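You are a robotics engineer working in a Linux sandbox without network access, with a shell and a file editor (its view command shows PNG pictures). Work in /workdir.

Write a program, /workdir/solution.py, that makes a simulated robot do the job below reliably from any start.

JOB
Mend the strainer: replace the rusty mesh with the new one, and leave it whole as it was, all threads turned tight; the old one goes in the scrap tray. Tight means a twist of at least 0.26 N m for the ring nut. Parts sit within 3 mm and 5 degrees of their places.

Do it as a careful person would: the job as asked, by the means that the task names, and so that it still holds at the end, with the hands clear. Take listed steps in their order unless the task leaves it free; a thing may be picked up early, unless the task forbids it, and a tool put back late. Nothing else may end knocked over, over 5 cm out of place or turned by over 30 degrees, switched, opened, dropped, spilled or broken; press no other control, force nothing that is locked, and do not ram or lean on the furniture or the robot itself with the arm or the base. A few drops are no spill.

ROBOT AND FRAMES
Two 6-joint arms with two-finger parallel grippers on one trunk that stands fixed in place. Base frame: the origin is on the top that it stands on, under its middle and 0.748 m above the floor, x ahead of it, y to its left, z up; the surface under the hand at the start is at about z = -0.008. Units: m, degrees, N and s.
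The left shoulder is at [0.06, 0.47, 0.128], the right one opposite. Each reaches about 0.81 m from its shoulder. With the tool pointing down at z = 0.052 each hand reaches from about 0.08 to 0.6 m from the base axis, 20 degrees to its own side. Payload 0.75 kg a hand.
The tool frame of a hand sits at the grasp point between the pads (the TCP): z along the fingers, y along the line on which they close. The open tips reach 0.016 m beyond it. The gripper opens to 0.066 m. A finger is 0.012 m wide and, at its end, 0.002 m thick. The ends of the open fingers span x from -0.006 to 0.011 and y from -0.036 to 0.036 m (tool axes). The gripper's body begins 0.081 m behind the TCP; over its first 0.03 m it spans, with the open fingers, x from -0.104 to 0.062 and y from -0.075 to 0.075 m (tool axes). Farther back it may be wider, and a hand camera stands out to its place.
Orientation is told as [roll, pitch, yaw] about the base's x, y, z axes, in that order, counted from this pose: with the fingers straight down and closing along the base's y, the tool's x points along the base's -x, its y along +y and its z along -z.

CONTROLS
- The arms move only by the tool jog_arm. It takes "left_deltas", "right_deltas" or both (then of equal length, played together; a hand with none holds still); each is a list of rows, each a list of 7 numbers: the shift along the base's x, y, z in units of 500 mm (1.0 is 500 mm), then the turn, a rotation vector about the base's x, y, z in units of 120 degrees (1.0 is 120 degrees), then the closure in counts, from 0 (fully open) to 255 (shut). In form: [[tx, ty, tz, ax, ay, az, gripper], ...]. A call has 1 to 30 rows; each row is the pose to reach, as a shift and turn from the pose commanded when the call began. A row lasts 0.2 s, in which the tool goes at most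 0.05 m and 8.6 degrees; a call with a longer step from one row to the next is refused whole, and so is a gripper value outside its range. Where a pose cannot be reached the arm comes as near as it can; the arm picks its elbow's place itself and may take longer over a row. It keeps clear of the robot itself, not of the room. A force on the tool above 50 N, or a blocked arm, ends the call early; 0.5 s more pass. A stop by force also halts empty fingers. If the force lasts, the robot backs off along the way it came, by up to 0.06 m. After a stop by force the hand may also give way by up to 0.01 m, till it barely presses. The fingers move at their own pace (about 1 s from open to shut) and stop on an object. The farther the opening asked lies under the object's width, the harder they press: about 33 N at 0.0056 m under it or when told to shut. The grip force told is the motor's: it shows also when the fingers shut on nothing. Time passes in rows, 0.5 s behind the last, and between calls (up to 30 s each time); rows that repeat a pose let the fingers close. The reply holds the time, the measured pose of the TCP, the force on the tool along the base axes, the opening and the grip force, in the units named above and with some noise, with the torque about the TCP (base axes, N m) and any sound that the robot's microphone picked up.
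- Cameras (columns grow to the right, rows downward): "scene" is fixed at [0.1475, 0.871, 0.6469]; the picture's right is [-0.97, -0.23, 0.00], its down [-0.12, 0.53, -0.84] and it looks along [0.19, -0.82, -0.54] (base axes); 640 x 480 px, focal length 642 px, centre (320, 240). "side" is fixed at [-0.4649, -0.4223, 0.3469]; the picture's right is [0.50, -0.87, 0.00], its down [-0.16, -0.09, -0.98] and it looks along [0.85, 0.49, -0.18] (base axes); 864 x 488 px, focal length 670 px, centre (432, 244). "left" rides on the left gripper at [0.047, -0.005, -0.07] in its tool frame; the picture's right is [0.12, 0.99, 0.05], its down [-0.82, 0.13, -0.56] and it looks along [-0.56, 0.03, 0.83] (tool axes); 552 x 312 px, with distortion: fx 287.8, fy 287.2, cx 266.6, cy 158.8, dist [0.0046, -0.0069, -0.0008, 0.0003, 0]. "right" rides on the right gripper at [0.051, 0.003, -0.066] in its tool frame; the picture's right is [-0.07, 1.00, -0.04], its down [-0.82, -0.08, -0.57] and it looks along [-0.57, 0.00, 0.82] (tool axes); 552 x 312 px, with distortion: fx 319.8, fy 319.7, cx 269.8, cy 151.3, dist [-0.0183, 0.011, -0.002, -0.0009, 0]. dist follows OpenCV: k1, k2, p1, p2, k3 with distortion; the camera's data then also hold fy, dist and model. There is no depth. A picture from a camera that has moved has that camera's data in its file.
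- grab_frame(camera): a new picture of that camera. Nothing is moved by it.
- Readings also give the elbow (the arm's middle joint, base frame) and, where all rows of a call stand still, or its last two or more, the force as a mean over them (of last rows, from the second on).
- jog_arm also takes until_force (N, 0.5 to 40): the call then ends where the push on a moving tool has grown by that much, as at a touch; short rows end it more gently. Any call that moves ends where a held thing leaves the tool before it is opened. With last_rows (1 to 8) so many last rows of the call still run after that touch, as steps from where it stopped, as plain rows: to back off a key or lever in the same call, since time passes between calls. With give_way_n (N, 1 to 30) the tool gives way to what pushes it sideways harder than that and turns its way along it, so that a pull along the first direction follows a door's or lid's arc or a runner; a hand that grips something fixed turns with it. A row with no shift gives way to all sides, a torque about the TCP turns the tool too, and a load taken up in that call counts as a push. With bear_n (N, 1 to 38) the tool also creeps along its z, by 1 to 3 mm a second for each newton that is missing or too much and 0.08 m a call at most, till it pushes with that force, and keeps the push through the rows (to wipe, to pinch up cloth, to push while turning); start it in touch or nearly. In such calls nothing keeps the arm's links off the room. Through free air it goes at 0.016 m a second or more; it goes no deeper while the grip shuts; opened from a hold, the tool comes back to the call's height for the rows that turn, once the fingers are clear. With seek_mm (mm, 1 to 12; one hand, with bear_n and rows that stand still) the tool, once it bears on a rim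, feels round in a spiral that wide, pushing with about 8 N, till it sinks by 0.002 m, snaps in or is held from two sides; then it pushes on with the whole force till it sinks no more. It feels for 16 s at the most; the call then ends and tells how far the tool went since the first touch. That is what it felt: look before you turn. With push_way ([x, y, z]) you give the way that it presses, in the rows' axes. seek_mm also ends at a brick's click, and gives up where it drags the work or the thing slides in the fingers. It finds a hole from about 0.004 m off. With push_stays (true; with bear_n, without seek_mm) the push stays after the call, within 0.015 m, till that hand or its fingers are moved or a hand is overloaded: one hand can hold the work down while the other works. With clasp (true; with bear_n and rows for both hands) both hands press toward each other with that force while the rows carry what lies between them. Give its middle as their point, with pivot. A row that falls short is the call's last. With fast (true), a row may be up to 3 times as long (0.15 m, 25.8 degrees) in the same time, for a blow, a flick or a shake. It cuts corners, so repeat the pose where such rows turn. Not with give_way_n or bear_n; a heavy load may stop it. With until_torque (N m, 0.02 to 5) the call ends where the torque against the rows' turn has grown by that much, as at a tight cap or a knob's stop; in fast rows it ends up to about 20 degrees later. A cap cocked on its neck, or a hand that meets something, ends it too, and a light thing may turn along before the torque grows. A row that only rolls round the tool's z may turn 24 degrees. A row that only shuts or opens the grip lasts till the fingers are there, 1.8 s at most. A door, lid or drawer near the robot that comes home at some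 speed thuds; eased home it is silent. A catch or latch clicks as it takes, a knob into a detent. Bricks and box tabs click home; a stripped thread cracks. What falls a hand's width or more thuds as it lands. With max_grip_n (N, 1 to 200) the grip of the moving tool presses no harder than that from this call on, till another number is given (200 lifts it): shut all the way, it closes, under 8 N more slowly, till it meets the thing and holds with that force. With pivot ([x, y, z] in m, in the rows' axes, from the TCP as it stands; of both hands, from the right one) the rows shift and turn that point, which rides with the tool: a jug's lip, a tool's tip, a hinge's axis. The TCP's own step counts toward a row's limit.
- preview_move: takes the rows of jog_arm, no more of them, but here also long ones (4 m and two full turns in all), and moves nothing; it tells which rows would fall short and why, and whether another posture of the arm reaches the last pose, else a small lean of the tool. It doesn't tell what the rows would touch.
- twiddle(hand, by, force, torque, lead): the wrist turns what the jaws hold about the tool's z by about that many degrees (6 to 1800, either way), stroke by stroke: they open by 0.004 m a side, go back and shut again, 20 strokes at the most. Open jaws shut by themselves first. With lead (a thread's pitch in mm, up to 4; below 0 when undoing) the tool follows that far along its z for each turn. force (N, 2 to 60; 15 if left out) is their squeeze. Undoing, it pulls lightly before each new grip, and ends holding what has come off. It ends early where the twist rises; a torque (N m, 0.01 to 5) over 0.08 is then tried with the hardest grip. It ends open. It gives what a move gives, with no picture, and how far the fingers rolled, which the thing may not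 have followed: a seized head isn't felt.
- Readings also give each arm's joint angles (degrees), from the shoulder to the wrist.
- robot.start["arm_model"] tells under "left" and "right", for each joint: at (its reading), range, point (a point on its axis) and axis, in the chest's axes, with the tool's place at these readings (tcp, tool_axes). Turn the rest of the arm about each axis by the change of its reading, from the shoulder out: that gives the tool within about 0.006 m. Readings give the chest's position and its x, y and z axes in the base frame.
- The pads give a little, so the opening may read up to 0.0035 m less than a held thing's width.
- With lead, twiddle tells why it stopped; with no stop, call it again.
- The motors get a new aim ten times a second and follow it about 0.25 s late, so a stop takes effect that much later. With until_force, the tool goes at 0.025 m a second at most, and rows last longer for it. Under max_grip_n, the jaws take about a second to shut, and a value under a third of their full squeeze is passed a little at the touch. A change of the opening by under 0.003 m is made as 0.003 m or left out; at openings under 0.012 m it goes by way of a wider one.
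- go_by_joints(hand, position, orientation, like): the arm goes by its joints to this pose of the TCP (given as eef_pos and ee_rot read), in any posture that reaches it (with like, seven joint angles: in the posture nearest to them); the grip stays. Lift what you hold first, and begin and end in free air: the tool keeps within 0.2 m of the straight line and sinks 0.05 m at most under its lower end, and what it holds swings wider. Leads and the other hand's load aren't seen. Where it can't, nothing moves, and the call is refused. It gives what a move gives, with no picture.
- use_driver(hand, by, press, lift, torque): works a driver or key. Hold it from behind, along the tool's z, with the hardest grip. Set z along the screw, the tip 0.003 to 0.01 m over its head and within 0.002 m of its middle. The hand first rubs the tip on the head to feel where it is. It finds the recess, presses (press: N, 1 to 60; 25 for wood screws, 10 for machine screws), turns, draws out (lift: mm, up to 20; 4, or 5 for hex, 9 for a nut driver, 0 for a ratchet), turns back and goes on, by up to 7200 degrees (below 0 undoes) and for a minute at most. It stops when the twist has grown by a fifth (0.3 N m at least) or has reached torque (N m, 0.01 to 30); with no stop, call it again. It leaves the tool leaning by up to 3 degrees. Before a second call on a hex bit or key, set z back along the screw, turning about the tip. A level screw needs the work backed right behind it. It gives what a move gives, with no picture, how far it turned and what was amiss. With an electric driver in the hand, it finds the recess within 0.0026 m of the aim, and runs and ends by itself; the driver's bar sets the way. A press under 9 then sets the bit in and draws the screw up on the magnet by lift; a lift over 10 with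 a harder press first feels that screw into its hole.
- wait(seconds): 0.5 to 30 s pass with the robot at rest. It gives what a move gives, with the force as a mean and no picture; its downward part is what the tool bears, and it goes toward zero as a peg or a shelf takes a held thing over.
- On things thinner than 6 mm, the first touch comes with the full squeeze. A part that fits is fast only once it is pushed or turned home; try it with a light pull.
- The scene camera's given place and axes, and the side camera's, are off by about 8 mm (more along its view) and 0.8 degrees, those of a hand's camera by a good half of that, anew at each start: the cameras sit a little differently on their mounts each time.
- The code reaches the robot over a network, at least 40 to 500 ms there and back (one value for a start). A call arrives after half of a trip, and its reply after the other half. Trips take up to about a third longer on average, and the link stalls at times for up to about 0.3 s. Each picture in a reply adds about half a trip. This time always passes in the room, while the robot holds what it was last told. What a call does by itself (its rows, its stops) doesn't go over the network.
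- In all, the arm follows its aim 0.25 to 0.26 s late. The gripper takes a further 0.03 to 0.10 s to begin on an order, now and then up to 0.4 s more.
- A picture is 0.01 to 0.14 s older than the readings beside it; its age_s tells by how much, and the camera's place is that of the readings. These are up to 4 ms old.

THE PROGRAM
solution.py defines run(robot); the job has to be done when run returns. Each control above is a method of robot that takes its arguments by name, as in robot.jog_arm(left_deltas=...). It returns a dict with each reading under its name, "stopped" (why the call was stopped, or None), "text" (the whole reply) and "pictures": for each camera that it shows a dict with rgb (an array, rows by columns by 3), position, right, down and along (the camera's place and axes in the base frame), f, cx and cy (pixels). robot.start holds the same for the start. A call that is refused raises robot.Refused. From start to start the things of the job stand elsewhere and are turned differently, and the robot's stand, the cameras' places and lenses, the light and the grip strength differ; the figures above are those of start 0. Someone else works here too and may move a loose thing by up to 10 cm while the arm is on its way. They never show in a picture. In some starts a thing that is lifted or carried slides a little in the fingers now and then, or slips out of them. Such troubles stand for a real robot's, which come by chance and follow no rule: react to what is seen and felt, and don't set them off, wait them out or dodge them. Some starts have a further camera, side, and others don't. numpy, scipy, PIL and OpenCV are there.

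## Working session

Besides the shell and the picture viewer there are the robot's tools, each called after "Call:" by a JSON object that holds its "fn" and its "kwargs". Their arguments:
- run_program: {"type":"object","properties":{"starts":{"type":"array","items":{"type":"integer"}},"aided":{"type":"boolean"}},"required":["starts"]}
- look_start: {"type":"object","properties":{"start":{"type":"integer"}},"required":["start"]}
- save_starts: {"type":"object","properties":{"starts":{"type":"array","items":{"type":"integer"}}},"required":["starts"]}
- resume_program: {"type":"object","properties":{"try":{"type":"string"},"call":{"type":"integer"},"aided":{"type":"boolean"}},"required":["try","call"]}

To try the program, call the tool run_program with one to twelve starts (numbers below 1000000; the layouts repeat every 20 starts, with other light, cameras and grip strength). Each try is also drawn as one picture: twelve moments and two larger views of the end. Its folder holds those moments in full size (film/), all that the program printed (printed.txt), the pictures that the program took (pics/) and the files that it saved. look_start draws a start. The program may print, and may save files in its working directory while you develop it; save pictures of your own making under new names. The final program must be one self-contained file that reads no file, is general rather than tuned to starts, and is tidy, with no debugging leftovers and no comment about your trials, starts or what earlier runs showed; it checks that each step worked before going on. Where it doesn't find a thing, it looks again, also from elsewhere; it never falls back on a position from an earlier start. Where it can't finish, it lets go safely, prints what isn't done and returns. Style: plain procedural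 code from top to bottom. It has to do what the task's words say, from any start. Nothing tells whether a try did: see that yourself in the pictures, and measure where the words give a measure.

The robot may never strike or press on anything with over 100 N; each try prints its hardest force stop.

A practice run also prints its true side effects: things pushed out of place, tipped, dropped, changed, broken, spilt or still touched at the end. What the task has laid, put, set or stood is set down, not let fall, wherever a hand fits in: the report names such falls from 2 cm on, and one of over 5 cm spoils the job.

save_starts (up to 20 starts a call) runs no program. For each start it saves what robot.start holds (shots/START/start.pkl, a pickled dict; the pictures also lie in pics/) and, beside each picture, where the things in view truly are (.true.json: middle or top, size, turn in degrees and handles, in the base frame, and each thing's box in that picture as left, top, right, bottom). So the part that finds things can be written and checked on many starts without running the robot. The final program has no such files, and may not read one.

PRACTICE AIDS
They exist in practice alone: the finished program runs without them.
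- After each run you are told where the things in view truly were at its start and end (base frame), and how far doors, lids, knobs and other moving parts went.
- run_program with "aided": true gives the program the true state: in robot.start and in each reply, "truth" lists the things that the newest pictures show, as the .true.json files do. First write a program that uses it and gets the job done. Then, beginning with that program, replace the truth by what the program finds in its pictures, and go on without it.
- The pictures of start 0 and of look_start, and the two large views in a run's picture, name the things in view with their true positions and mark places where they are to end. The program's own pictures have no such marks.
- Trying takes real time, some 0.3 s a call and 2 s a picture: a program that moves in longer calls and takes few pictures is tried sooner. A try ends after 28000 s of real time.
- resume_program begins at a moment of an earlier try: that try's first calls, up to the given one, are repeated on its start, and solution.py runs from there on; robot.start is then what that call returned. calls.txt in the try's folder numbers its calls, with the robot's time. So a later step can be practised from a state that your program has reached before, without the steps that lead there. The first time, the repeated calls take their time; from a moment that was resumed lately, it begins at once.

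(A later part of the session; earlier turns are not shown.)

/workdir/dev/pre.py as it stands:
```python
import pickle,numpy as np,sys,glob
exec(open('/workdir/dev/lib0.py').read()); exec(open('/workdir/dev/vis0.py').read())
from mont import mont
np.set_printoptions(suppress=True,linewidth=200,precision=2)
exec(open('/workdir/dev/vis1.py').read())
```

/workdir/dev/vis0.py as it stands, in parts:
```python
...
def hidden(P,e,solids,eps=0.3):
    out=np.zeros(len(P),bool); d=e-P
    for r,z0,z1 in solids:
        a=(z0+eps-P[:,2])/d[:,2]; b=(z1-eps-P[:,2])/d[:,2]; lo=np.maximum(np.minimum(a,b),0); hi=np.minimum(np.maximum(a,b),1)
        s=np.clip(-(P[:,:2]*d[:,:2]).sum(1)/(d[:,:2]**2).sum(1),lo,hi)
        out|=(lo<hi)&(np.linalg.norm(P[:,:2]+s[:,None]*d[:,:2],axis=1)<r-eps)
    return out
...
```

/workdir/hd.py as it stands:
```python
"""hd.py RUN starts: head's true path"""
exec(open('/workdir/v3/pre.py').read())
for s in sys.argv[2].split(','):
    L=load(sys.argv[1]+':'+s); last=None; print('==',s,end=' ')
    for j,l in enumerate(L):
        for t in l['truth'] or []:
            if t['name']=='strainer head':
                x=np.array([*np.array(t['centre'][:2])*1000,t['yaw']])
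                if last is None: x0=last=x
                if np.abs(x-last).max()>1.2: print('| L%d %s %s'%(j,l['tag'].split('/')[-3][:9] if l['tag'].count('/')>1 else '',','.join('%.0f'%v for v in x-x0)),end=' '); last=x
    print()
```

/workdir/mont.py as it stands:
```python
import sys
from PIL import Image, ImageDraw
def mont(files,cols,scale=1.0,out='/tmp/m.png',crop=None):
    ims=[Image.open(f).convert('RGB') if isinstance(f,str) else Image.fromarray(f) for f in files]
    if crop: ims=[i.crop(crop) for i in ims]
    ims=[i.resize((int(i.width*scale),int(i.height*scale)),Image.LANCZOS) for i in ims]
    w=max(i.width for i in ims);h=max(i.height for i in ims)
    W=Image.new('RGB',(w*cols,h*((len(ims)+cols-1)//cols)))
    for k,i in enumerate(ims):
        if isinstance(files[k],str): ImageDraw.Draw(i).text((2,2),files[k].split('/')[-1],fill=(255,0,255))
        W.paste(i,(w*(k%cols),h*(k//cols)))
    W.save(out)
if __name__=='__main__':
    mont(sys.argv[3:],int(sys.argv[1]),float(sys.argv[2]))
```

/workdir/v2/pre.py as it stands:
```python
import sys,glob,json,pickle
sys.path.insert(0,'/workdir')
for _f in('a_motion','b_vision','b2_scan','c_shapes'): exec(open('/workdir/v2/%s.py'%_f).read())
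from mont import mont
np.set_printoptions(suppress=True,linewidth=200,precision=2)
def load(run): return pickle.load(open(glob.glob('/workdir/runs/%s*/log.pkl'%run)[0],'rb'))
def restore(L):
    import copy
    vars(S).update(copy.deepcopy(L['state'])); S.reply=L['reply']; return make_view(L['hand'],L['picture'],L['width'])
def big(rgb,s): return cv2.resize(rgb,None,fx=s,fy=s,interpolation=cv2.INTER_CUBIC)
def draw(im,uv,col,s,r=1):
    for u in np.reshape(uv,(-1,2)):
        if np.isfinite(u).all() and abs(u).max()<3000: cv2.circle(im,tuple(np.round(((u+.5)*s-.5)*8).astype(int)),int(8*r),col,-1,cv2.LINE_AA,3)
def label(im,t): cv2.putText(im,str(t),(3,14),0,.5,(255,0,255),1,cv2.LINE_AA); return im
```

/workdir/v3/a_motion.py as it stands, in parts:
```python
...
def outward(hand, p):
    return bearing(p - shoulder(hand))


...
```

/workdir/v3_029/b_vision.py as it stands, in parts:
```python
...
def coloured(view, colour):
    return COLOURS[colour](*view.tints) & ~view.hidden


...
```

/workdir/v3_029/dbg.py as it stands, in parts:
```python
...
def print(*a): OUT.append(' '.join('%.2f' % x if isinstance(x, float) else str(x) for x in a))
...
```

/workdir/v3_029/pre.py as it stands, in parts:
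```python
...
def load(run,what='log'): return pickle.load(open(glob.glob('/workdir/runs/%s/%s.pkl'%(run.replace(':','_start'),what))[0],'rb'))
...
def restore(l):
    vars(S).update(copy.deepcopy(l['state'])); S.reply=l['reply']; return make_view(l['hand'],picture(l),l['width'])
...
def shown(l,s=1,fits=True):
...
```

Call:
{"fn": "run_program", "kwargs": {"starts": [2,9,13,32,16,17,18,19], "aided": true}}

```text
start 2: the program ran to its end; ended at 436 s after 308 calls; force stops 1, the hardest at 59 N; side effects: none; picture: runs/032_start2/film.png
truly, at the start (base frame, m): new mesh middle [0.145, 0.042, 0.03], turned 1.0 degrees; swirl plug middle [0.199, -0.047, 0.106], turned -109.0 degrees; strainer bowl middle [0.199, -0.047, 0.1], turned -109.0 degrees; ring nut middle [0.199, -0.047, 0.059], turned -109.0 degrees; drain knob middle [0.199, -0.047, 0.143], turned -109.0 degrees; rusty mesh middle [0.199, -0.047, 0.076], turned -109.0 degrees; scrap top [0.24, -0.184, 0.006], turned 173.0 degrees; scrap tray middle [0.24, -0.184, 0.013], turned 173.0 degrees; strainer head middle [0.199, -0.047, 0.032], turned -109.0 degrees; strainer board middle [0.263, -0.032, -0.002], turned -100.0 degrees; teal t-shirt middle [0.516, -0.253, 0.026], its own corners (two of the hem, then the upper outer ends) [[0.595, -0.262, -0.004], [0.522, -0.258, -0.004], [0.484, -0.148, -0.005], [0.556, -0.338, -0.005]], the middle of its top edge [0.437, -0.216, -0.001], 20% lying open; strainer leaflet middle [0.582, 0.11, 0.127], turned -103.0 degrees; folded teal t-shirt middle [0.43, -0.526, 0.029], turned 81.0 degrees; folded teal t-shirt middle [0.43, -0.52, 0.008], turned 79.0 degrees
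truly, at the end (base frame, m): new mesh middle [0.145, 0.042, 0.03], turned 1.0 degrees; swirl plug middle [0.216, 0.109, 0.061], turned -87.0 degrees; strainer bowl middle [0.329, -0.016, 0.05], turned -34.0 degrees; ring nut middle [0.33, -0.015, 0.012], turned 24.0 degrees; drain knob middle [0.329, -0.016, 0.093], turned -34.0 degrees; rusty mesh middle [0.216, 0.11, 0.03], turned -87.0 degrees; scrap top [0.24, -0.184, 0.006], turned 173.0 degrees; scrap tray middle [0.24, -0.184, 0.013], turned 173.0 degrees; strainer head middle [0.194, -0.049, 0.032], turned -106.0 degrees; folded teal t-shirt middle [0.43, -0.526, 0.029], turned 81.0 degrees; folded teal t-shirt middle [0.43, -0.52, 0.008], turned 79.0 degrees; teal t-shirt middle [0.516, -0.253, 0.026], its own corners (two of the hem, then the upper outer ends) [[0.595, -0.262, -0.004], [0.522, -0.258, -0.004], [0.484, -0.148, -0.005], [0.556, -0.338, -0.005]], the middle of its top edge [0.437, -0.216, -0.001], 20% lying open; strainer board middle [0.263, -0.032, -0.002], turned -100.0 degrees; linen tray middle [0.431, -0.523, 0.0], turned 80.0 degrees
Trouble: the strainer is not where it was.
Trouble: the strainer is not where it was.
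Trouble: the strainer is not where it was.
Trouble: the strainer is not where it was.
Trouble: the strainer is not where it was.
Not done: take the old mesh out.
Not done: put the old mesh in the tray.
Not done: fit the new mesh.
Not done: fit the plug.
Not done: press the plug home.
Not done: fit the bowl.
Not done: tighten the ring nut.
Trouble: the left arm was stopped: stopped in row 6 (left hand): the force on the tool passed its limit at 59 N (the readings are from after the stop); the commanded pose is now the measured one. steps 5 t 435.6 L 61 M 241

start 9: the program ran to its end; ended at 694 s after 459 calls; force stops 1, the hardest at 54 N; side effects: none; picture: runs/032_start9/film.png
truly, at the start (base frame, m): new mesh middle [0.042, -0.104, 0.01], turned 78.0 degrees; swirl plug middle [0.21, 0.035, 0.11], turned -97.0 degrees; strainer bowl middle [0.21, 0.035, 0.103], turned -97.0 degrees; ring nut middle [0.21, 0.035, 0.062], turned -97.0 degrees; drain knob middle [0.21, 0.035, 0.147], turned -97.0 degrees; rusty mesh middle [0.21, 0.035, 0.079], turned -97.0 degrees; scrap top [0.235, -0.152, 0.01], turned 161.0 degrees; strainer head middle [0.21, 0.035, 0.036], turned -97.0 degrees; scrap tray middle [0.235, -0.152, 0.017], turned 161.0 degrees; strainer board middle [0.265, 0.021, 0.002], turned -103.0 degrees; teal t-shirt middle [0.505, -0.213, 0.03], its own corners (two of the hem, then the upper outer ends) [[0.583, -0.227, -0.001], [0.511, -0.218, -0.001], [0.479, -0.106, -0.001], [0.541, -0.301, -0.001]], the middle of its top edge [0.428, -0.172, 0.003], 20% lying open; strainer leaflet middle [0.582, 0.117, 0.13], turned -99.0 degrees; folded teal t-shirt middle [0.405, -0.482, 0.033], turned 78.0 degrees; folded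 teal t-shirt middle [0.405, -0.476, 0.012], turned 76.0 degrees; linen tray middle [0.406, -0.479, 0.004], turned 77.0 degrees
truly, at the end (base frame, m): new mesh middle [0.31, 0.004, 0.033], turned 11.0 degrees; swirl plug middle [0.329, 0.088, 0.065], turned -159.0 degrees; strainer bowl middle [0.225, 0.19, 0.053], turned -148.0 degrees; ring nut middle [0.226, 0.189, 0.015], turned -93.0 degrees; drain knob middle [0.225, 0.19, 0.097], turned -148.0 degrees; rusty mesh middle [0.329, 0.087, 0.033], turned -160.0 degrees; scrap top [0.235, -0.152, 0.01], turned 161.0 degrees; scrap tray middle [0.235, -0.152, 0.017], turned 161.0 degrees; folded teal t-shirt middle [0.405, -0.482, 0.033], turned 78.0 degrees; folded teal t-shirt middle [0.405, -0.476, 0.012], turned 76.0 degrees; linen tray middle [0.406, -0.479, 0.004], turned 77.0 degrees; strainer head middle [0.21, 0.038, 0.036], turned -96.0 degrees; teal t-shirt middle [0.505, -0.213, 0.03], its own corners (two of the hem, then the upper outer ends) [[0.583, -0.227, -0.001], [0.511, -0.218, -0.001], [0.479, -0.106, -0.001], [0.541, -0.301, -0.001]], the middle of its top edge [0.428, -0.172, 0.003], 20% lying open; strainer board middle [0.265, 0.021, 0.002], turned -103.0 degrees
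Trouble: the fingers missed the old mesh.
Trouble: the fingers missed the old mesh.
Trouble: the fingers missed the old mesh.
Trouble: the fingers missed the old mesh.
Trouble: the fingers missed the old mesh.
Not done: take the old mesh out.
Not done: put the old mesh in the tray.
Not done: fit the new mesh.
Not done: fit the plug.
Not done: press the plug home.
Not done: fit the bowl.
Not done: tighten the ring nut.
Trouble: the left arm was stopped: stopped in row 6 (left hand): the force on the tool passed its limit at 54 N (the readings are from after the stop); the commanded pose is now the measured one. steps 5 t 693.9 L 99 M 354

start 13: the program ran to its end; ended at 549 s after 317 calls; force stops 0; side effects: none; picture: runs/032_start13/film.png
truly, at the start (base frame, m): new mesh middle [0.098, 0.081, 0.031], turned 114.0 degrees; swirl plug middle [0.163, 0.027, 0.107], turned -101.0 degrees; strainer bowl middle [0.163, 0.027, 0.101], turned -101.0 degrees; ring nut middle [0.163, 0.027, 0.06], turned -101.0 degrees; drain knob middle [0.163, 0.027, 0.144], turned -101.0 degrees; rusty mesh middle [0.163, 0.027, 0.077], turned -101.0 degrees; scrap top [0.198, -0.122, 0.007], turned -160.0 degrees; teal t-shirt middle [0.478, -0.202, 0.027], its own corners (two of the hem, then the upper outer ends) [[0.556, -0.213, -0.003], [0.484, -0.206, -0.004], [0.449, -0.095, -0.004], [0.516, -0.288, -0.004]], the middle of its top edge [0.4, -0.162, 0.0], 20% lying open; scrap tray middle [0.198, -0.122, 0.014], turned -160.0 degrees; strainer leaflet middle [0.55, 0.176, 0.128], turned -102.0 degrees; strainer board middle [0.232, 0.026, -0.001], turned -101.0 degrees; strainer head middle [0.163, 0.027, 0.033], turned -101.0 degrees; folded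 teal t-shirt middle [0.385, -0.472, 0.03], turned 79.0 degrees; folded teal t-shirt middle [0.385, -0.467, 0.009], turned 78.0 degrees; linen tray middle [0.386, -0.469, 0.001], turned 79.0 degrees
truly, at the end (base frame, m): new mesh middle [0.098, 0.081, 0.031], turned 114.0 degrees; swirl plug middle [0.279, 0.007, 0.061], turned -151.0 degrees; strainer bowl middle [0.182, 0.175, 0.051], turned -139.0 degrees; ring nut middle [0.182, 0.174, 0.013], turned -84.0 degrees; drain knob middle [0.182, 0.175, 0.094], turned -139.0 degrees; rusty mesh middle [0.279, 0.007, 0.031], turned -151.0 degrees; scrap top [0.198, -0.123, 0.007], turned -160.0 degrees; folded teal t-shirt middle [0.385, -0.472, 0.03], turned 79.0 degrees; folded teal t-shirt middle [0.385, -0.467, 0.009], turned 78.0 degrees; scrap tray middle [0.198, -0.123, 0.014], turned -160.0 degrees; linen tray middle [0.386, -0.469, 0.001], turned 79.0 degrees; teal t-shirt middle [0.478, -0.202, 0.027], its own corners (two of the hem, then the upper outer ends) [[0.556, -0.213, -0.003], [0.484, -0.206, -0.004], [0.449, -0.095, -0.004], [0.516, -0.288, -0.004]], the middle of its top edge [0.4, -0.162, 0.0], 20% lying open; strainer head middle [0.164, 0.029, 0.033], turned -98.0 degrees; strainer board middle [0.232, 0.026, -0.001], turned -101.0 degrees; strainer leaflet middle [0.55, 0.176, 0.128], turned -102.0 degrees
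Trouble: the fingers missed the old mesh.
Trouble: the fingers missed the old mesh.
Trouble: the fingers missed the old mesh.
Trouble: the fingers missed the old mesh.
Trouble: the fingers missed the old mesh.
Not done: take the old mesh out.
Not done: put the old mesh in the tray.
Not done: fit the new mesh.
Not done: fit the plug.
Not done: press the plug home.
Not done: fit the bowl.
Not done: tighten the ring nut. steps 5 t 548.9 L 64 M 248

start 32: the program ran to its end; ended at 746 s after 473 calls; force stops 2, the hardest at 64 N; side effects: none; picture: runs/032_start32/film.png
truly, at the start (base frame, m): new mesh middle [0.002, -0.092, 0.009], turned -99.0 degrees; swirl plug middle [0.158, 0.03, 0.109], turned -101.0 degrees; strainer bowl middle [0.158, 0.03, 0.103], turned -101.0 degrees; ring nut middle [0.158, 0.03, 0.062], turned -101.0 degrees; drain knob middle [0.158, 0.03, 0.146], turned -101.0 degrees; rusty mesh middle [0.158, 0.03, 0.079], turned -101.0 degrees; scrap top [0.233, -0.163, 0.009], turned 79.0 degrees; scrap tray middle [0.233, -0.163, 0.016], turned 79.0 degrees; strainer leaflet middle [0.553, 0.122, 0.13], turned -101.0 degrees; teal t-shirt middle [0.471, -0.208, 0.029], its own corners (two of the hem, then the upper outer ends) [[0.549, -0.218, -0.001], [0.477, -0.213, -0.002], [0.441, -0.102, -0.002], [0.51, -0.294, -0.002]], the middle of its top edge [0.392, -0.169, 0.002], 20% lying open; strainer board middle [0.222, 0.017, 0.001], turned -101.0 degrees; strainer head middle [0.158, 0.03, 0.035], turned -101.0 degrees; folded teal t-shirt middle [0.381, -0.48, 0.032], turned 80.0 degrees; folded teal t-shirt middle [0.381, -0.474, 0.011], turned 78.0 degrees; linen tray middle [0.382, -0.477, 0.003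], turned 79.0 degrees
truly, at the end (base frame, m): new mesh middle [0.268, 0.016, 0.033], turned 112.0 degrees; swirl plug middle [0.256, 0.127, 0.063], turned -164.0 degrees; strainer bowl middle [0.169, 0.182, 0.053], turned -137.0 degrees; ring nut middle [0.168, 0.182, 0.015], turned -88.0 degrees; drain knob middle [0.169, 0.182, 0.096], turned -137.0 degrees; rusty mesh middle [0.255, 0.128, 0.033], turned -164.0 degrees; scrap top [0.233, -0.163, 0.009], turned 79.0 degrees; scrap tray middle [0.233, -0.163, 0.016], turned 79.0 degrees; folded teal t-shirt middle [0.381, -0.48, 0.032], turned 80.0 degrees; folded teal t-shirt middle [0.381, -0.474, 0.011], turned 78.0 degrees; linen tray middle [0.382, -0.477, 0.003], turned 79.0 degrees; teal t-shirt middle [0.471, -0.208, 0.029], its own corners (two of the hem, then the upper outer ends) [[0.549, -0.218, -0.001], [0.477, -0.213, -0.002], [0.441, -0.102, -0.002], [0.51, -0.294, -0.002]], the middle of its top edge [0.392, -0.169, 0.002], 20% lying open; strainer head middle [0.16, 0.032, 0.035], turned -98.0 degrees; strainer board middle [0.222, 0.017, 0.001], turned -101.0 degrees; strainer leaflet middle [0.553, 0.122, 0.13], turned -101.0 degrees
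Trouble: the fingers missed the old mesh.
Trouble: the fingers missed the old mesh.
Trouble: the fingers missed the old mesh.
Trouble: the fingers missed the old mesh.
Trouble: the fingers missed the old mesh.
Not done: take the old mesh out.
Not done: put the old mesh in the tray.
Not done: fit the new mesh.
Not done: fit the plug.
Not done: press the plug home.
Not done: fit the bowl.
Not done: tighten the ring nut.
Trouble: the left arm was stopped: stopped in row 6 (left hand): the force on the tool passed its limit at 62 N (the readings are from after the stop); the commanded pose is now the measured one.
Trouble: the left arm was stopped: stopped in row 6 (left hand): the force on the tool passed its limit at 64 N (the readings are from after the stop); the commanded pose is now the measured one. steps 5 t 746.1 L 102 M 364

start 16: the program ran to its end; ended at 939 s after 722 calls; force stops 0; side effects: none; picture: runs/032_start16/film.png
truly, at the start (base frame, m): new mesh middle [0.137, 0.047, 0.028], turned 162.0 degrees; swirl plug middle [0.204, 0.078, 0.105], turned -79.0 degrees; strainer bowl middle [0.204, 0.078, 0.098], turned -79.0 degrees; ring nut middle [0.204, 0.078, 0.057], turned -79.0 degrees; drain knob middle [0.204, 0.078, 0.142], turned -79.0 degrees; rusty mesh middle [0.204, 0.078, 0.074], turned -79.0 degrees; scrap top [0.274, -0.08, 0.005], turned -174.0 degrees; strainer leaflet middle [0.499, 0.396, 0.125], turned -73.0 degrees; strainer head middle [0.204, 0.078, 0.031], turned -79.0 degrees; strainer board middle [0.267, 0.091, -0.003], turned -79.0 degrees
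truly, at the end (base frame, m): new mesh middle [0.205, 0.076, 0.074], turned -146.0 degrees; swirl plug middle [0.205, 0.076, 0.105], turned -80.0 degrees; strainer bowl middle [0.205, 0.076, 0.098], turned -36.0 degrees; ring nut middle [0.205, 0.076, 0.057], turned -119.0 degrees; drain knob middle [0.205, 0.076, 0.142], turned -29.0 degrees; rusty mesh middle [0.269, -0.081, 0.032], turned 153.0 degrees; scrap top [0.275, -0.081, 0.005], turned -174.0 degrees; strainer leaflet middle [0.499, 0.396, 0.125], turned -73.0 degrees; strainer head middle [0.205, 0.076, 0.031], turned -82.0 degrees; strainer board middle [0.268, 0.09, -0.003], turned -79.0 degrees; scrap tray middle [0.275, -0.081, 0.012], turned -174.0 degrees; folded teal t-shirt middle [0.598, -0.313, 0.028], turned 101.0 degrees
 steps 11 t 938.7 L 115 M 607

start 17: the program ran to its end; ended at 533 s after 353 calls; force stops 0; side effects: none; picture: runs/032_start17/film.png
truly, at the start (base frame, m): new mesh middle [0.17, -0.206, 0.026], turned -156.0 degrees; swirl plug middle [0.215, 0.012, 0.103], turned -84.0 degrees; strainer bowl middle [0.215, 0.012, 0.096], turned -84.0 degrees; ring nut middle [0.215, 0.012, 0.055], turned -84.0 degrees; drain knob middle [0.215, 0.012, 0.14], turned -84.0 degrees; rusty mesh middle [0.215, 0.012, 0.072], turned -84.0 degrees; scrap top [0.334, -0.156, 0.003], turned 81.0 degrees; strainer head middle [0.215, 0.012, 0.029], turned -84.0 degrees; scrap tray middle [0.334, -0.156, 0.01], turned 81.0 degrees; strainer board middle [0.274, 0.001, -0.005], turned -90.0 degrees; teal t-shirt middle [0.562, -0.173, 0.023], its own corners (two of the hem, then the upper outer ends) [[0.641, -0.168, -0.008], [0.569, -0.176, -0.008],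 [0.512, -0.074, -0.008], [0.617, -0.249, -0.008]], the middle of its top edge [0.478, -0.15, -0.004], 20% lying open; strainer leaflet middle [0.547, 0.223, 0.123], turned -93.0 degrees; folded teal t-shirt middle [0.526, -0.456, 0.026], turned 91.0 degrees; folded teal t-shirt middle [0.524, -0.451, 0.005], turned 89.0 degrees
truly, at the end (base frame, m): new mesh middle [0.17, -0.206, 0.026], turned -156.0 degrees; swirl plug middle [0.323, 0.043, 0.057], turned -157.0 degrees; strainer bowl middle [0.214, 0.168, 0.046], turned -138.0 degrees; ring nut middle [0.215, 0.166, 0.008], turned -79.0 degrees; drain knob middle [0.214, 0.168, 0.09], turned -138.0 degrees; rusty mesh middle [0.323, 0.043, 0.026], turned -157.0 degrees; scrap top [0.334, -0.156, 0.003], turned 81.0 degrees; scrap tray middle [0.334, -0.156, 0.01], turned 81.0 degrees; strainer leaflet middle [0.547, 0.223, 0.123], turned -93.0 degrees; strainer head middle [0.215, 0.014, 0.029], turned -83.0 degrees; folded teal t-shirt middle [0.526, -0.456, 0.026], turned 91.0 degrees; strainer board middle [0.275, 0.001, -0.005], turned -90.0 degrees; folded teal t-shirt middle [0.524, -0.451, 0.005], turned 89.0 degrees; linen tray middle [0.526, -0.453, -0.003], turned 90.0 degrees; teal t-shirt middle [0.562, -0.173, 0.023], its own corners (two of the hem, then the upper outer ends) [[0.641, -0.168, -0.008], [0.569, -0.176, -0.008], [0.512, -0.074, -0.008], [0.617, -0.249, -0.008]], the middle of its top edge [0.478, -0.15, -0.004], 20% lying open
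Trouble: the fingers missed the old mesh.
Trouble: the fingers missed the old mesh.
Trouble: the fingers missed the old mesh.
Trouble: the fingers missed the old mesh.
Trouble: the fingers missed the old mesh.
Not done: take the old mesh out.
Not done: put the old mesh in the tray.
Not done: fit the new mesh.
Not done: fit the plug.
Not done: press the plug home.
Not done: fit the bowl.
Not done: tighten the ring nut. steps 5 t 533.3 L 65 M 283

start 18: the program ran to its end; ended at 765 s after 623 calls; force stops 0; side effects: none; picture: runs/032_start18/film.png
truly, at the start (base frame, m): new mesh middle [0.184, -0.182, 0.028], turned -75.0 degrees; swirl plug middle [0.217, 0.047, 0.104], turned -85.0 degrees; strainer bowl middle [0.217, 0.047, 0.098], turned -85.0 degrees; ring nut middle [0.217, 0.047, 0.057], turned -85.0 degrees; drain knob middle [0.217, 0.047, 0.141], turned -85.0 degrees; rusty mesh middle [0.217, 0.047, 0.074], turned -85.0 degrees; scrap top [0.336, -0.107, 0.004], turned -130.0 degrees; strainer head middle [0.217, 0.047, 0.03], turned -85.0 degrees; scrap tray middle [0.336, -0.107, 0.011], turned -130.0 degrees; strainer board middle [0.273, 0.041, -0.004], turned -87.0 degrees; strainer leaflet middle [0.544, 0.291, 0.125], turned -86.0 degrees; teal t-shirt middle [0.568, -0.12, 0.024], its own corners (two of the hem, then the upper outer ends) [[0.646, -0.112, -0.006], [0.575, -0.123, -0.007], [0.514, -0.024, -0.007], [0.626, -0.194, -0.007]], the middle of its top edge [0.483, -0.101, -0.003], 20% lying open; folded teal t-shirt middle [0.544, -0.405, 0.027], turned 93.0 degrees; folded teal t-shirt middle [0.542, -0.4, 0.006], turned 92.0 degrees; linen tray middle [0.543, -0.402, -0.002], turned 93.0 degrees
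truly, at the end (base frame, m): new mesh middle [0.225, 0.051, 0.074], turned -148.0 degrees; swirl plug middle [0.225, 0.051, 0.104], turned -93.0 degrees; strainer bowl middle [0.224, 0.051, 0.098], turned -88.0 degrees; ring nut middle [0.224, 0.051, 0.056], turned -144.0 degrees; drain knob middle [0.224, 0.051, 0.141], turned -77.0 degrees; rusty mesh middle [0.346, -0.098, 0.032], turned 139.0 degrees; scrap top [0.337, -0.107, 0.004], turned -130.0 degrees; scrap tray middle [0.337, -0.107, 0.011], turned -130.0 degrees; strainer head middle [0.224, 0.051, 0.03], turned -83.0 degrees; strainer leaflet middle [0.544, 0.291, 0.125], turned -86.0 degrees; strainer board middle [0.274, 0.041, -0.004], turned -87.0 degrees; folded teal t-shirt middle [0.544, -0.405, 0.027], turned 93.0 degrees; folded teal t-shirt middle [0.542, -0.4, 0.006], turned 92.0 degrees; linen tray middle [0.543, -0.402, -0.002], turned 93.0 degrees
 steps 11 t 765.0 L 108 M 515

start 19: the program ran to its end; ended at 581 s after 418 calls; force stops 3, the hardest at 57 N; side effects: none; picture: runs/032_start19/film.png
truly, at the start (base frame, m): new mesh middle [0.203, -0.164, 0.027], turned -163.0 degrees; swirl plug middle [0.264, -0.016, 0.103], turned -88.0 degrees; strainer bowl middle [0.264, -0.016, 0.097], turned -88.0 degrees; ring nut middle [0.264, -0.016, 0.056], turned -88.0 degrees; drain knob middle [0.264, -0.016, 0.141], turned -88.0 degrees; rusty mesh middle [0.264, -0.016, 0.073], turned -88.0 degrees; scrap top [0.35, -0.191, 0.003], turned -114.0 degrees; strainer head middle [0.264, -0.016, 0.029], turned -88.0 degrees; scrap tray middle [0.35, -0.191, 0.01], turned -114.0 degrees; strainer board middle [0.313, -0.029, -0.005], turned -96.0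 degrees; teal t-shirt middle [0.581, -0.232, 0.023], its own corners (two of the hem, then the upper outer ends) [[0.66, -0.236, -0.007], [0.587, -0.237, -0.007], [0.542, -0.129, -0.008], [0.627, -0.315, -0.008]], the middle of its top edge [0.499, -0.201, -0.004], 20% lying open; folded teal t-shirt middle [0.514, -0.511, 0.027], turned 85.0 degrees; strainer leaflet middle [0.624, 0.149, 0.124], turned -92.0 degrees; folded teal t-shirt middle [0.513, -0.505, 0.005], turned 83.0 degrees; linen tray middle [0.515, -0.508, -0.003], turned 84.0 degrees
truly, at the end (base frame, m): new mesh middle [0.203, -0.165, 0.027], turned -163.0 degrees; swirl plug middle [0.318, 0.09, 0.059], turned -39.0 degrees; strainer bowl middle [0.383, -0.047, 0.047], turned -52.0 degrees; ring nut middle [0.383, -0.047, 0.009], turned 1.0 degrees; drain knob middle [0.383, -0.047, 0.091], turned -52.0 degrees; rusty mesh middle [0.318, 0.089, 0.027], turned -38.0 degrees; scrap top [0.35, -0.192, 0.003], turned -114.0 degrees; scrap tray middle [0.35, -0.192, 0.01], turned -114.0 degrees; strainer head middle [0.256, -0.03, 0.029], turned -83.0 degrees; strainer board middle [0.313, -0.03, -0.005], turned -96.0 degrees; folded teal t-shirt middle [0.514, -0.511, 0.027], turned 85.0 degrees; folded teal t-shirt middle [0.513, -0.505, 0.005], turned 83.0 degrees; linen tray middle [0.515, -0.508, -0.003], turned 84.0 degrees; teal t-shirt middle [0.581, -0.232, 0.023], its own corners (two of the hem, then the upper outer ends) [[0.66, -0.236, -0.007], [0.587, -0.237, -0.007], [0.542, -0.129, -0.008], [0.627, -0.315, -0.008]], the middle of its top edge [0.499, -0.201, -0.004], 20% lying open
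Trouble: the right arm was stopped: stopped in row 2 (right hand): the held thing left the tool; the commanded pose is now the measured one.
Trouble: the fingers missed the old mesh.
Trouble: the fingers missed the old mesh.
Trouble: the fingers missed the old mesh.
Trouble: the fingers missed the old mesh.
Trouble: the fingers missed the old mesh.
Not done: take the old mesh out.
Not done: put the old mesh in the tray.
Not done: fit the new mesh.
Not done: fit the plug.
Not done: press the plug home.
Not done: fit the bowl.
Not done: tighten the ring nut.
Trouble: the left arm was stopped: stopped in row 6 (left hand): the force on the tool passed its limit at 57 N (the readings are from after the stop); the commanded pose is now the measured one.
Trouble: the left arm was stopped: stopped in row 6 (left hand): the force on the tool passed its limit at 53 N (the readings are from after the stop); the commanded pose is now the measured one.
Trouble: the left arm was stopped: stopped in row 6 (left hand): the force on the tool passed its limit at 53 N (the readings are from after the stop); the commanded pose is now the measured one. steps 5 t 580.7 L 87 M 322
```

```bash
cd /workdir && grep -H hangs runs/032_*/out.txt; head -30 runs/032_start19/out.txt | cut -c1-200; cat runs/032_start18/out.txt | cut -c1-150; python3 - <<'E'
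exec(open('/workdir/v3/pre.py').read())
ims=[]
for s in (2,9,13,32,16,17,18,19):
    L=load('032:%d'%s); l=[l for l in L if l['tag']=='draw_plug'][0]; v=restore(l)
    im=shown(l,1); im[coloured(v,'rust')&(np.indices(v.hidden.shape).sum(0)%4==0)]=(255,0,255); ims.append(im[:170,150:400])
if os.path.exists('/tmp/m.png'): os.remove('/tmp/m.png')
mont(ims,4)
E
```

```text
runs/032_start13/out.txt:hangs 0.31 0.49
runs/032_start16/out.txt:hangs 0.34 0.56
runs/032_start17/out.txt:hangs 0.30 0.43
runs/032_start18/out.txt:hangs 0.27 0.51
runs/032_start19/out.txt:hangs 0.28 0.11
runs/032_start2/out.txt:hangs 0.34 0.47
runs/032_start32/out.txt:hangs 0.30 0.39
runs/032_start9/out.txt:hangs 0.29 0.44
#0 survey t 0.00 L 0 M 0
#1 open_up t 46.00 L 9 M 12
palm [ 0.4  1.1 76.3]
grip [-0.1  0.   2.1] 1.12
   !! 85.60 right open_up/unscrew/grip_ring/grip/nudge stopped in row 2 (right hand): the held thing left the tool; the commanded pose is now the measured one None
Trouble: the right arm was stopped: stopped in row 2 (right hand): the held thing left the tool; the commanded pose is now the measured one.
palm [ 0.8  0.4 76.2]
grip [0.6 0.1 0.4] 0.62
grip [0.2 0.5 0.1] 0.51
grip [-1.2  0.2 -0.3] 0.30
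grip [-0.1  1.4  2. ] 1.57
grip [ 0.2 -0.7 -1.7] 1.79
lift bowl 9.20 -3.30 0.34 [ 0.3  0.1 -0.3] 0.18 [-0.7 -2.8  5.4]
#2 draw_plug t 318.90 L 41 M 189
lift plug 9.50 -2.10 0.2085155 [ 0.   0.1 -0.1] 0.15854095 [-2.   3.9  6.7]
hangs 0.28 0.11
#3 free_old_mesh t 355.30 L 47 M 212
Trouble: the fingers missed the old mesh.
Trouble: the fingers missed the old mesh.
Trouble: the fingers missed the old mesh.
Trouble: the fingers missed the old mesh.
Trouble: the fingers missed the old mesh.
Not done: take the old mesh out.
Not done: put the old mesh in the tray.
Not done: fit the new mesh.
Not done: fit the plug.
Not done: press the plug home.
Not done: fit the bowl.
Not done: tighten the ring nut.
#4 clear_hands t 472.70 L 67 M 267
#0 survey t 0.00 L 0 M 0
#1 open_up t 43.00 L 9 M 12
palm [ 0.7 -1.3 77. ]
grip [-0.5 -0.7 -2.4] 1.54
grip [-0.4  0.7  0. ] 4.86
grip [-0.6  0.9 -1.4] 4.91
grip [-0.4 -0.7 -0.2] 5.78
grip [-0.2  0.5  0.4] 5.81
lift bowl 11.10 -3.20 0.33 [-0.   0.2 -0.2] 0.18 [-0.4  1.7  5.7]
#2 draw_plug t 274.40 L 36 M 163
lift plug 10.90 -2.10 0.28 [0.2 0.3 0.3] 0.22 [ 0.3 -1.   3.9]
hangs 0.27 0.51
#3 free_old_mesh t 300.80 L 42 M 179
apart -50 0.33 [-14.1  -0.3  49. ]
apart -25 0.33 [ 1.   0.5 26.4]
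apart -8 0.33 [ 0.  2. 10.]
apart 4 0.34 [ 0.3  1.  -4.4]
apart 13 0.34 [ -0.1   0.5 -13.1]
#4 scrap t 340.10 L 51 M 194
#5 fit_part right new mesh t 367.90 L 55 M 211
gate new mesh [-0.1 -0.2 50.9] 52
seat new mesh [-0.4  0.1 49.1]
gauge new mesh 0.40 0.89 1.46 0.45
#6 fit_part left plug t 436.60 L 70 M 263
gate plug [-0.8 -1.2 97.5] 100.50
seat plug [-0.5 -2.2 95.3]
gauge plug 0.34 1.00 0.60 2.12
#7 press_plug t 472.90 L 75 M 291
gauge plug 0.33 1.00 0.68 2.46
#8 <lambda> t 495.40 L 79 M 310
gate bowl [-0.4  0.1 95.1] 98
gate bowl [ 0.2  0.  52.7] 54
seat bowl [-0.1 -0.5 47.1]
gauge bowl 0.43 0.50 -0.07 0.82
#9 <lambda> t 577.20 L 95 M 372
palm [-0.1 -0.7 76.6]
grip [ 1.   0.1 -0.3] 3.97
grip [ 0.5 -0.1  0.4] 3.65
grip [-0.7  0.4  0.2] 4.44
grip [-0.4 -0.8  1.2] 3.89
tight 0.36 0.07 0.42 2.40 18.30
tight 0.38 0.07 0.40 2.30 19.30
tight 0.49 0.07 0.38 2.20 22.30
#10 clear_hands t 757.10 L 108 M 513
```

View /tmp/m.png

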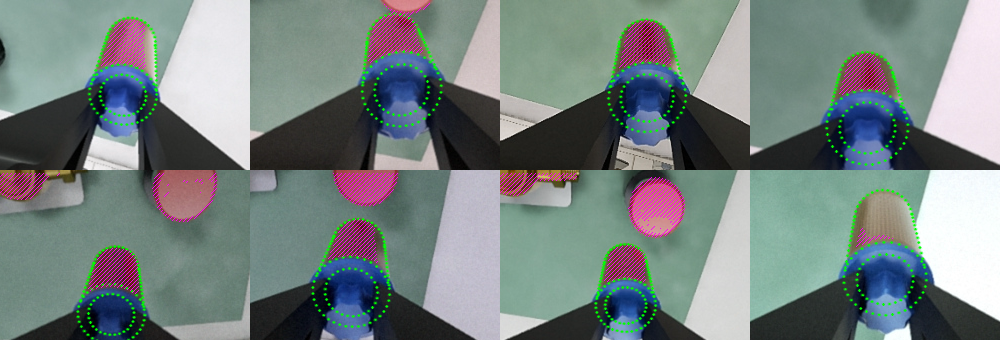

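```bash
cd /workdir && python3 hd.py 032 2,9,13,32,16,17,18,19; python3 - <<'E'
exec(open('/workdir/v3/pre.py').read())
np.set_printoptions(precision=2)
for r in ('032:19','032:18'):
    M=load(r,'moves'); k=[i for i,m in enumerate(M) if m['by'].endswith('rest')][0]
    for m in M[k-9:k+2]: print(m['by'][-18:],(m['p']-m['head']).round(1),'dq',(m['q1']-m['q0'])[[1,2,4]],'dl',(m['l1']+m['q1']-m['l0']-m['q0'])[[1,2,4]],'lead',m['l1'][[1,2,4]])
    print()
E
```

```text
== 2 | L15 unscrew -2,0,0 | L21 unscrew -5,-2,2 
== 9 | L47 unscrew 0,3,1 
== 13 | L16 unscrew 1,2,3 
== 32 | L43 unscrew 1,1,2 
== 16 | L106 screw 1,-1,-2 
== 17 | L24 open_up 0,2,1 
== 18 | L17 unscrew 3,1,3 | L21 unscrew 4,3,4 | L94  5,4,2 | L106 screw 7,4,2 
== 19 | L23 unscrew -1,-3,-1 | L27 unscrew -4,-8,0 | L29 unscrew -8,-12,4 | L31 open_up -9,-14,5 
ew/grip_ring/glide [ 1.2  0.8 81.7] dq [ 0.01 -1.06  1.41] dl [-1.95 -2.83  2.21] lead [-2.81 -0.73  0.21]
rew/grip_ring/roll [ 1.8  0.9 84.4] dq [-0.47  0.26 -0.36] dl [-0.  0. -0.] lead [-2.27 -1.    0.56]
hover/settle/creep [ 1.4  2.7 84. ] dq [-0.57  1.11 -1.48] dl [-0.79  1.95 -1.68] lead [-2.49 -0.16  0.36]
hover/settle/creep [-0.   1.4 81.8] dq [ 0.02  0.42 -0.06] dl [-0.22  0.84 -0.21] lead [-2.73  0.26  0.21]
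hover/settle/creep [-1.  -0.6 81.3] dq [-0.28  0.58 -0.08] dl [-0.23  0.42 -0.15] lead [-2.69  0.11  0.13]
hover/settle/creep [-1.1 -0.6 81.3] dq [-0.    0.01  0.  ] dl [-0.   -0.73 -0.16] lead [-2.68 -0.63 -0.02]
hover/settle/creep [ 0.1  0.3 82. ] dq [-0.1   0.02 -0.38] dl [-0.   -0.09 -0.17] lead [-2.58 -0.73  0.19]
_ring/settle/creep [ 0.3 -0.7 82.3] dq [ 0.04 -0.05  0.2 ] dl [ 2.46 -0.33  0.6 ] lead [-0.17 -1.01  0.59]
_ring/settle/creep [ 0.3  0.3 80.5] dq [ 0.42 -0.36  0.13] dl [ 0.42 -0.28  0.14] lead [-0.17 -0.93  0.61]
rew/grip_ring/rest [-0.1  0.  82.2] dq [-0.02 -0.3   0.54] dl [-0.53  0.16 -0.07] lead [-0.67 -0.47  0.  ]
ip_ring/grip/nudge [-0.9  0.4 82.9] dq [-0.06 -0.04  0.06] dl [0.26 0.29 0.06] lead [-0.36 -0.14 -0.  ]

traddle/feel/creep [ 0.6 -0.3 77.4] dq [-0.03  0.14 -0.34] dl [ 0.25  0.07 -0.13] lead [-0.02 -0.32  0.21]
traddle/feel/creep [ 0.7  0.7 76.9] dq [-0.02  0.12  0.06] dl [ 0.2  -0.02  0.39] lead [ 0.21 -0.46  0.54]
traddle/feel/creep [ 0.4 -0.4 76.9] dq [ 0.37 -0.58  0.54] dl [ 0.26 -0.73 -0.01] lead [ 0.1  -0.61 -0.01]
traddle/feel/creep [ 0.7 -1.3 77. ] dq [ 0.   -0.01 -0.24] dl [-0.    0.96 -0.58] lead [ 0.1   0.35 -0.34]
ew/grip_ring/glide [ 0.7 -2.5 87. ] dq [-0.4  -1.38  1.84] dl [-2.94 -2.22  2.23] lead [-2.44 -0.49  0.05]
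rew/grip_ring/roll [ 1.8 -2.1 90.2] dq [-0.36 -0.08  0.15] dl [-0.  0. -0.] lead [-2.06 -0.44 -0.09]
hover/settle/glide [ 0.2 -0.2 84.1] dq [-0.74  2.38 -2.44] dl [-0.93  3.1  -3.04] lead [-2.24  0.28 -0.7 ]
hover/settle/creep [-0.3  0.5 81.7] dq [-0.05  0.56 -0.6 ] dl [-0.    0.43 -0.58] lead [-2.2   0.09 -0.61]
_ring/settle/creep [-0.4 -0.7 79.5] dq [-0.02  0.46 -1.1 ] dl [-0.    0.34 -0.78] lead [-2.18 -0.02 -0.29]
rew/grip_ring/rest [-0.5 -0.7 77.5] dq [ 0.08  0.29 -0.45] dl [ 0.49 -0.16  0.06] lead [-1.76 -0.47  0.23]
ip_ring/grip/nudge [ 0.4  0.1 77.9] dq [-0.07  0.03  0.1 ] dl [ 0. -0.  0.] lead [-1.69 -0.49  0.13]
```

```bash
cd /workdir && python3 - <<'E'
exec(open('/workdir/v3/pre.py').read())
np.set_printoptions(precision=2)
M=load('032:19','moves'); L=load('032:19'); a=L[23]['move']; b=L[29]['move']
for m in M[a:b]:
    if 'settle' in m['by']: continue
    print(m['by'][-14:],(m['p']-m['head']).round(1),'tilt',(m['R'][:2,2]*57).round(1),'F',np.round(m['F']),'T',np.round(m['T'],1),'lead',m['l1'][:5].round(1),'%.0f'%m['q1'][5])
print(outward('right',M[a]['p']) if restore(L[23]) else 0)
E
```

```text
grip_ring/rest [ 0.2  0.5 79.7] tilt [ 0.  -0.4] F [1. 2. 0.] T [-0.1  0.1 -0. ] lead [ 0.1 -0.3 -0.9  0.1  0.3] 149
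ing/grip/nudge [ 0.2  0.3 79.8] tilt [ 0.  -0.5] F [-1. -1.  0.] T [ 0.1  0.  -0. ] lead [ 0.  -0.3 -0.9  0.1  0.2] 149
crew/bear/roll [ 0.3  0.1 79.7] tilt [ 0.1 -0.2] F [-0.  0. 11.] T [0.1 0.2 0. ] lead [ 0.1  0.8 -0.8  0.1  0.4] 149
turn_ring/roll [ 0.4  0.6 80.4] tilt [-0.  -0.2] F [-4. -8.  2.] T [ 0.6 -0.4 -0. ] lead [ 0.1  0.4 -0.6 -0.1 -0.2] 90
turn_ring/roll [ 0.4  0.8 80.7] tilt [-0.2 -0.2] F [-1. -1. 11.] T [ 0.1  0.  -0. ] lead [ 0.2  0.7 -0.1 -0.3 -0.3] 30
turn_ring/roll [ 0.1  1.  81. ] tilt [-0.2 -0.7] F [-2. -3.  3.] T [ 0.2 -0.6 -0. ] lead [ 0.   0.2  0.3  0.1 -0.6] -30
turn_ring/roll [-0.   0.8 81.1] tilt [ 0.  -1.1] F [ 0. -1.  4.] T [ 0.9 -0.6 -0. ] lead [-0.1  0.3  0.7  0.4 -0.3] -90
turn_ring/roll [-0.   0.3 81.1] tilt [-0.1 -1.2] F [ 4.  6. 15.] T [ 0.  -0.1 -0.1] lead [-0.1  0.6  0.7  0.4 -0. ] -150
ring/bear/roll [-0.1  0.4 81.1] tilt [-0.1 -1.1] F [1. 3. 6.] T [ 0.1 -0.1 -0.1] lead [-0.1 -0.7 -0.1  0.3  0.3] -150
ring/bear/roll [-0.2  0.4 81.1] tilt [-0.  -1.2] F [0. 1. 1.] T [ 0.2 -0.  -0.1] lead [-0.1 -1.2 -0.5  0.3  0. ] -150
ing/grip/nudge [-0.4 -0.2 81.1] tilt [-0.2 -1.3] F [-0.  0. -1.] T [ 0.1 -0.1  0. ] lead [-0.1 -1.2 -0.5  0.3 -0.1] -151
rip_ring/glide [ 0.6 -0.5 88.4] tilt [ 0.5 -0.1] F [ 2.  6. -0.] T [-0.1  0.  -0. ] lead [-0.2 -2.1 -0.1  0.6 -0.2] -151
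grip_ring/roll [ 1.1 -0.9 88.5] tilt [0.3 0.2] F [ 3.  5. -0.] T [-0.1  0.1 -0. ] lead [ 0.  -2.  -0.3  0.1 -0. ] 149
grip_ring/rest [-1.2  0.2 79.1] tilt [-0.3  0. ] F [-1. -1.  1.] T [ 0.1 -0.   0. ] lead [-0.  -0.5 -0.1  0.1 -0.2] 149
ing/grip/nudge [ 0.  -0.3 79. ] tilt [-0.3 -0.1] F [-0.  1.  1.] T [-0.1  0.  -0. ] lead [ 0.1 -0.5 -0.   0.2 -0.3] 149
crew/bear/roll [ 0.  -0.4 79.1] tilt [-0.3 -0.1] F [2. 0. 4.] T [ 0.  -0.1  0. ] lead [ 0.1  0.3  0.5  0.1 -0.1] 149
crew/bear/roll [ 0.  -0.4 79. ] tilt [-0.3 -0.1] F [ 1.  2. 12.] T [ 0.1 -0.1  0. ] lead [ 0.1  0.6  0.7  0.  -0. ] 149
crew/bear/roll [ 0.  -0.4 79. ] tilt [-0.3 -0.1] F [ 1.  2. 11.] T [ 0.  -0.1  0. ] lead [0.1 0.3 0.5 0.1 0. ] 149
turn_ring/roll [ 0.2 -0.5 79.1] tilt [-0.4  0.1] F [4. 6. 7.] T [-0.6  0.2 -0. ] lead [ 0.2  0.1  0.2 -0.1  0.2] 89
turn_ring/roll [-0.4 -0.1 79.2] tilt [-0.5  0.2] F [ 1.  3. 12.] T [-0.3 -0.2 -0.1] lead [ 0.2  0.2  0.3 -0.2 -0. ] 29
turn_ring/roll [-2.  -0.2 79.7] tilt [-0.6 -0.2] F [0. 0. 7.] T [ 0.1  0.  -0. ] lead [-0.  -0.2  0.3 -0.1 -0.4] -31
turn_ring/roll [-2.9 -1.7 80. ] tilt [-0.8 -0.7] F [-0.  1. 10.] T [-0.5  0.2 -0. ] lead [-0.1 -0.1  0.4 -0.1 -0.6] -91
turn_ring/roll [-3.  -2.9 80.3] tilt [-0.5 -1.2] F [-1.  2. 12.] T [-0.6 -0.4 -0.1] lead [-0.2 -0.2  0.3  0.4 -0.2] -150
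ring/bear/roll [-3.7 -3.6 80.3] tilt [-0.7 -1.4] F [ -2.  -3. -10.] T [ 0.3 -0.1 -0. ] lead [-0.2 -1.4 -0.4  0.5 -0.1] -150
ring/bear/roll [-3.7 -3.8 80.3] tilt [-0.8 -1.4] F [-0. -0.  2.] T [0.4 0.2 0. ] lead [-0.2 -0.3  0.3  0.2 -0.2] -151
ing/grip/nudge [-3.2 -4.  80.1] tilt [-0.8 -1.5] F [-0. -2. -0.] T [0.1 0.  0. ] lead [-0.1 -0.3  0.3  0.3 -0.3] -151
rip_ring/glide [-3.3 -2.7 89. ] tilt [ 0.1 -0.3] F [3. 6. 0.] T [-0.  0. -0.] lead [-0.  -2.5  0.8  0.2 -1. ] -150
grip_ring/roll [-3.2 -2.7 88.3] tilt [0.1 0.3] F [ 2.  6. -0.] T [-0.  0.  0.] lead [ 0.1 -2.1  0.  -0.2 -0.1] 149
grip_ring/rest [-0.1  1.4 81.8] tilt [-0.1 -0.2] F [-3. -5. -1.] T [ 0.1 -0.  -0. ] lead [-0.1 -0.6 -0.1  0.1 -0.6] 149
ing/grip/nudge [-0.2  2.1 81.9] tilt [-0.1  0. ] F [-2. -3.  2.] T [ 0.  -0.1 -0. ] lead [-0.1 -0.6 -0.1 -0.1 -0.4] 149
crew/bear/roll [-0.1  2.1 81.8] tilt [-0.1  0. ] F [ 1.  4. 11.] T [-0. -0. -0.] lead [-0.1  0.   0.3 -0.1 -0.1] 149
turn_ring/roll [-1.2  1.1 82.5] tilt [-0.5 -0.2] F [ 0.  2. 12.] T [-0.5  0.3 -0.1] lead [-0.1 -0.1  0.2 -0.3 -0.4] 90
turn_ring/roll [-1.2 -0.8 82.8] tilt [-0.5 -0.8] F [-2. -0.  8.] T [-0.7 -0.4 -0. ] lead [-0.  -0.4  0.1 -0.1 -0.6] 30
turn_ring/roll [-1.1 -3.2 83.5] tilt [-0.4 -1.5] F [-2. -1.  1.] T [ 0.2 -0.6 -0.1] lead [-0.1 -0.4  0.1  0.4 -0.6] -30
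turn_ring/roll [-0.7 -3.5 83.6] tilt [-0.4 -1.7] F [ 3.  7. 10.] T [ 0.3 -0.2 -0.1] lead [-0.1 -0.   0.5  0.5 -0.2] -90
turn_ring/roll [-1.6 -2.9 83.7] tilt [-0.7 -1.4] F [1. 7. 4.] T [ 0.2 -0.1  0. ] lead [-0.1 -0.1  0.4  0.1  0.1] -150
ing/grip/nudge [-3.4 -6.1 80.2] tilt [-1.  -2.1] F [1. 2. 2.] T [-0.  0. -0.] lead [-0.1 -0.1 -0.3  0.1  0.1] -151
rip_ring/glide [-2.3 -6.5 88. ] tilt [ 0.3 -0.1] F [3. 5. 0.] T [-0.1  0.  -0. ] lead [-0.  -2.2  0.   0.3 -0.3] -151
grip_ring/roll [-2.2 -6.3 89.1] tilt [-0.   0.1] F [2. 5. 0.] T [-0. -0.  0.] lead [ 0.1 -2.1  0.1 -0.2 -0.4] 149
64.853911906367
```

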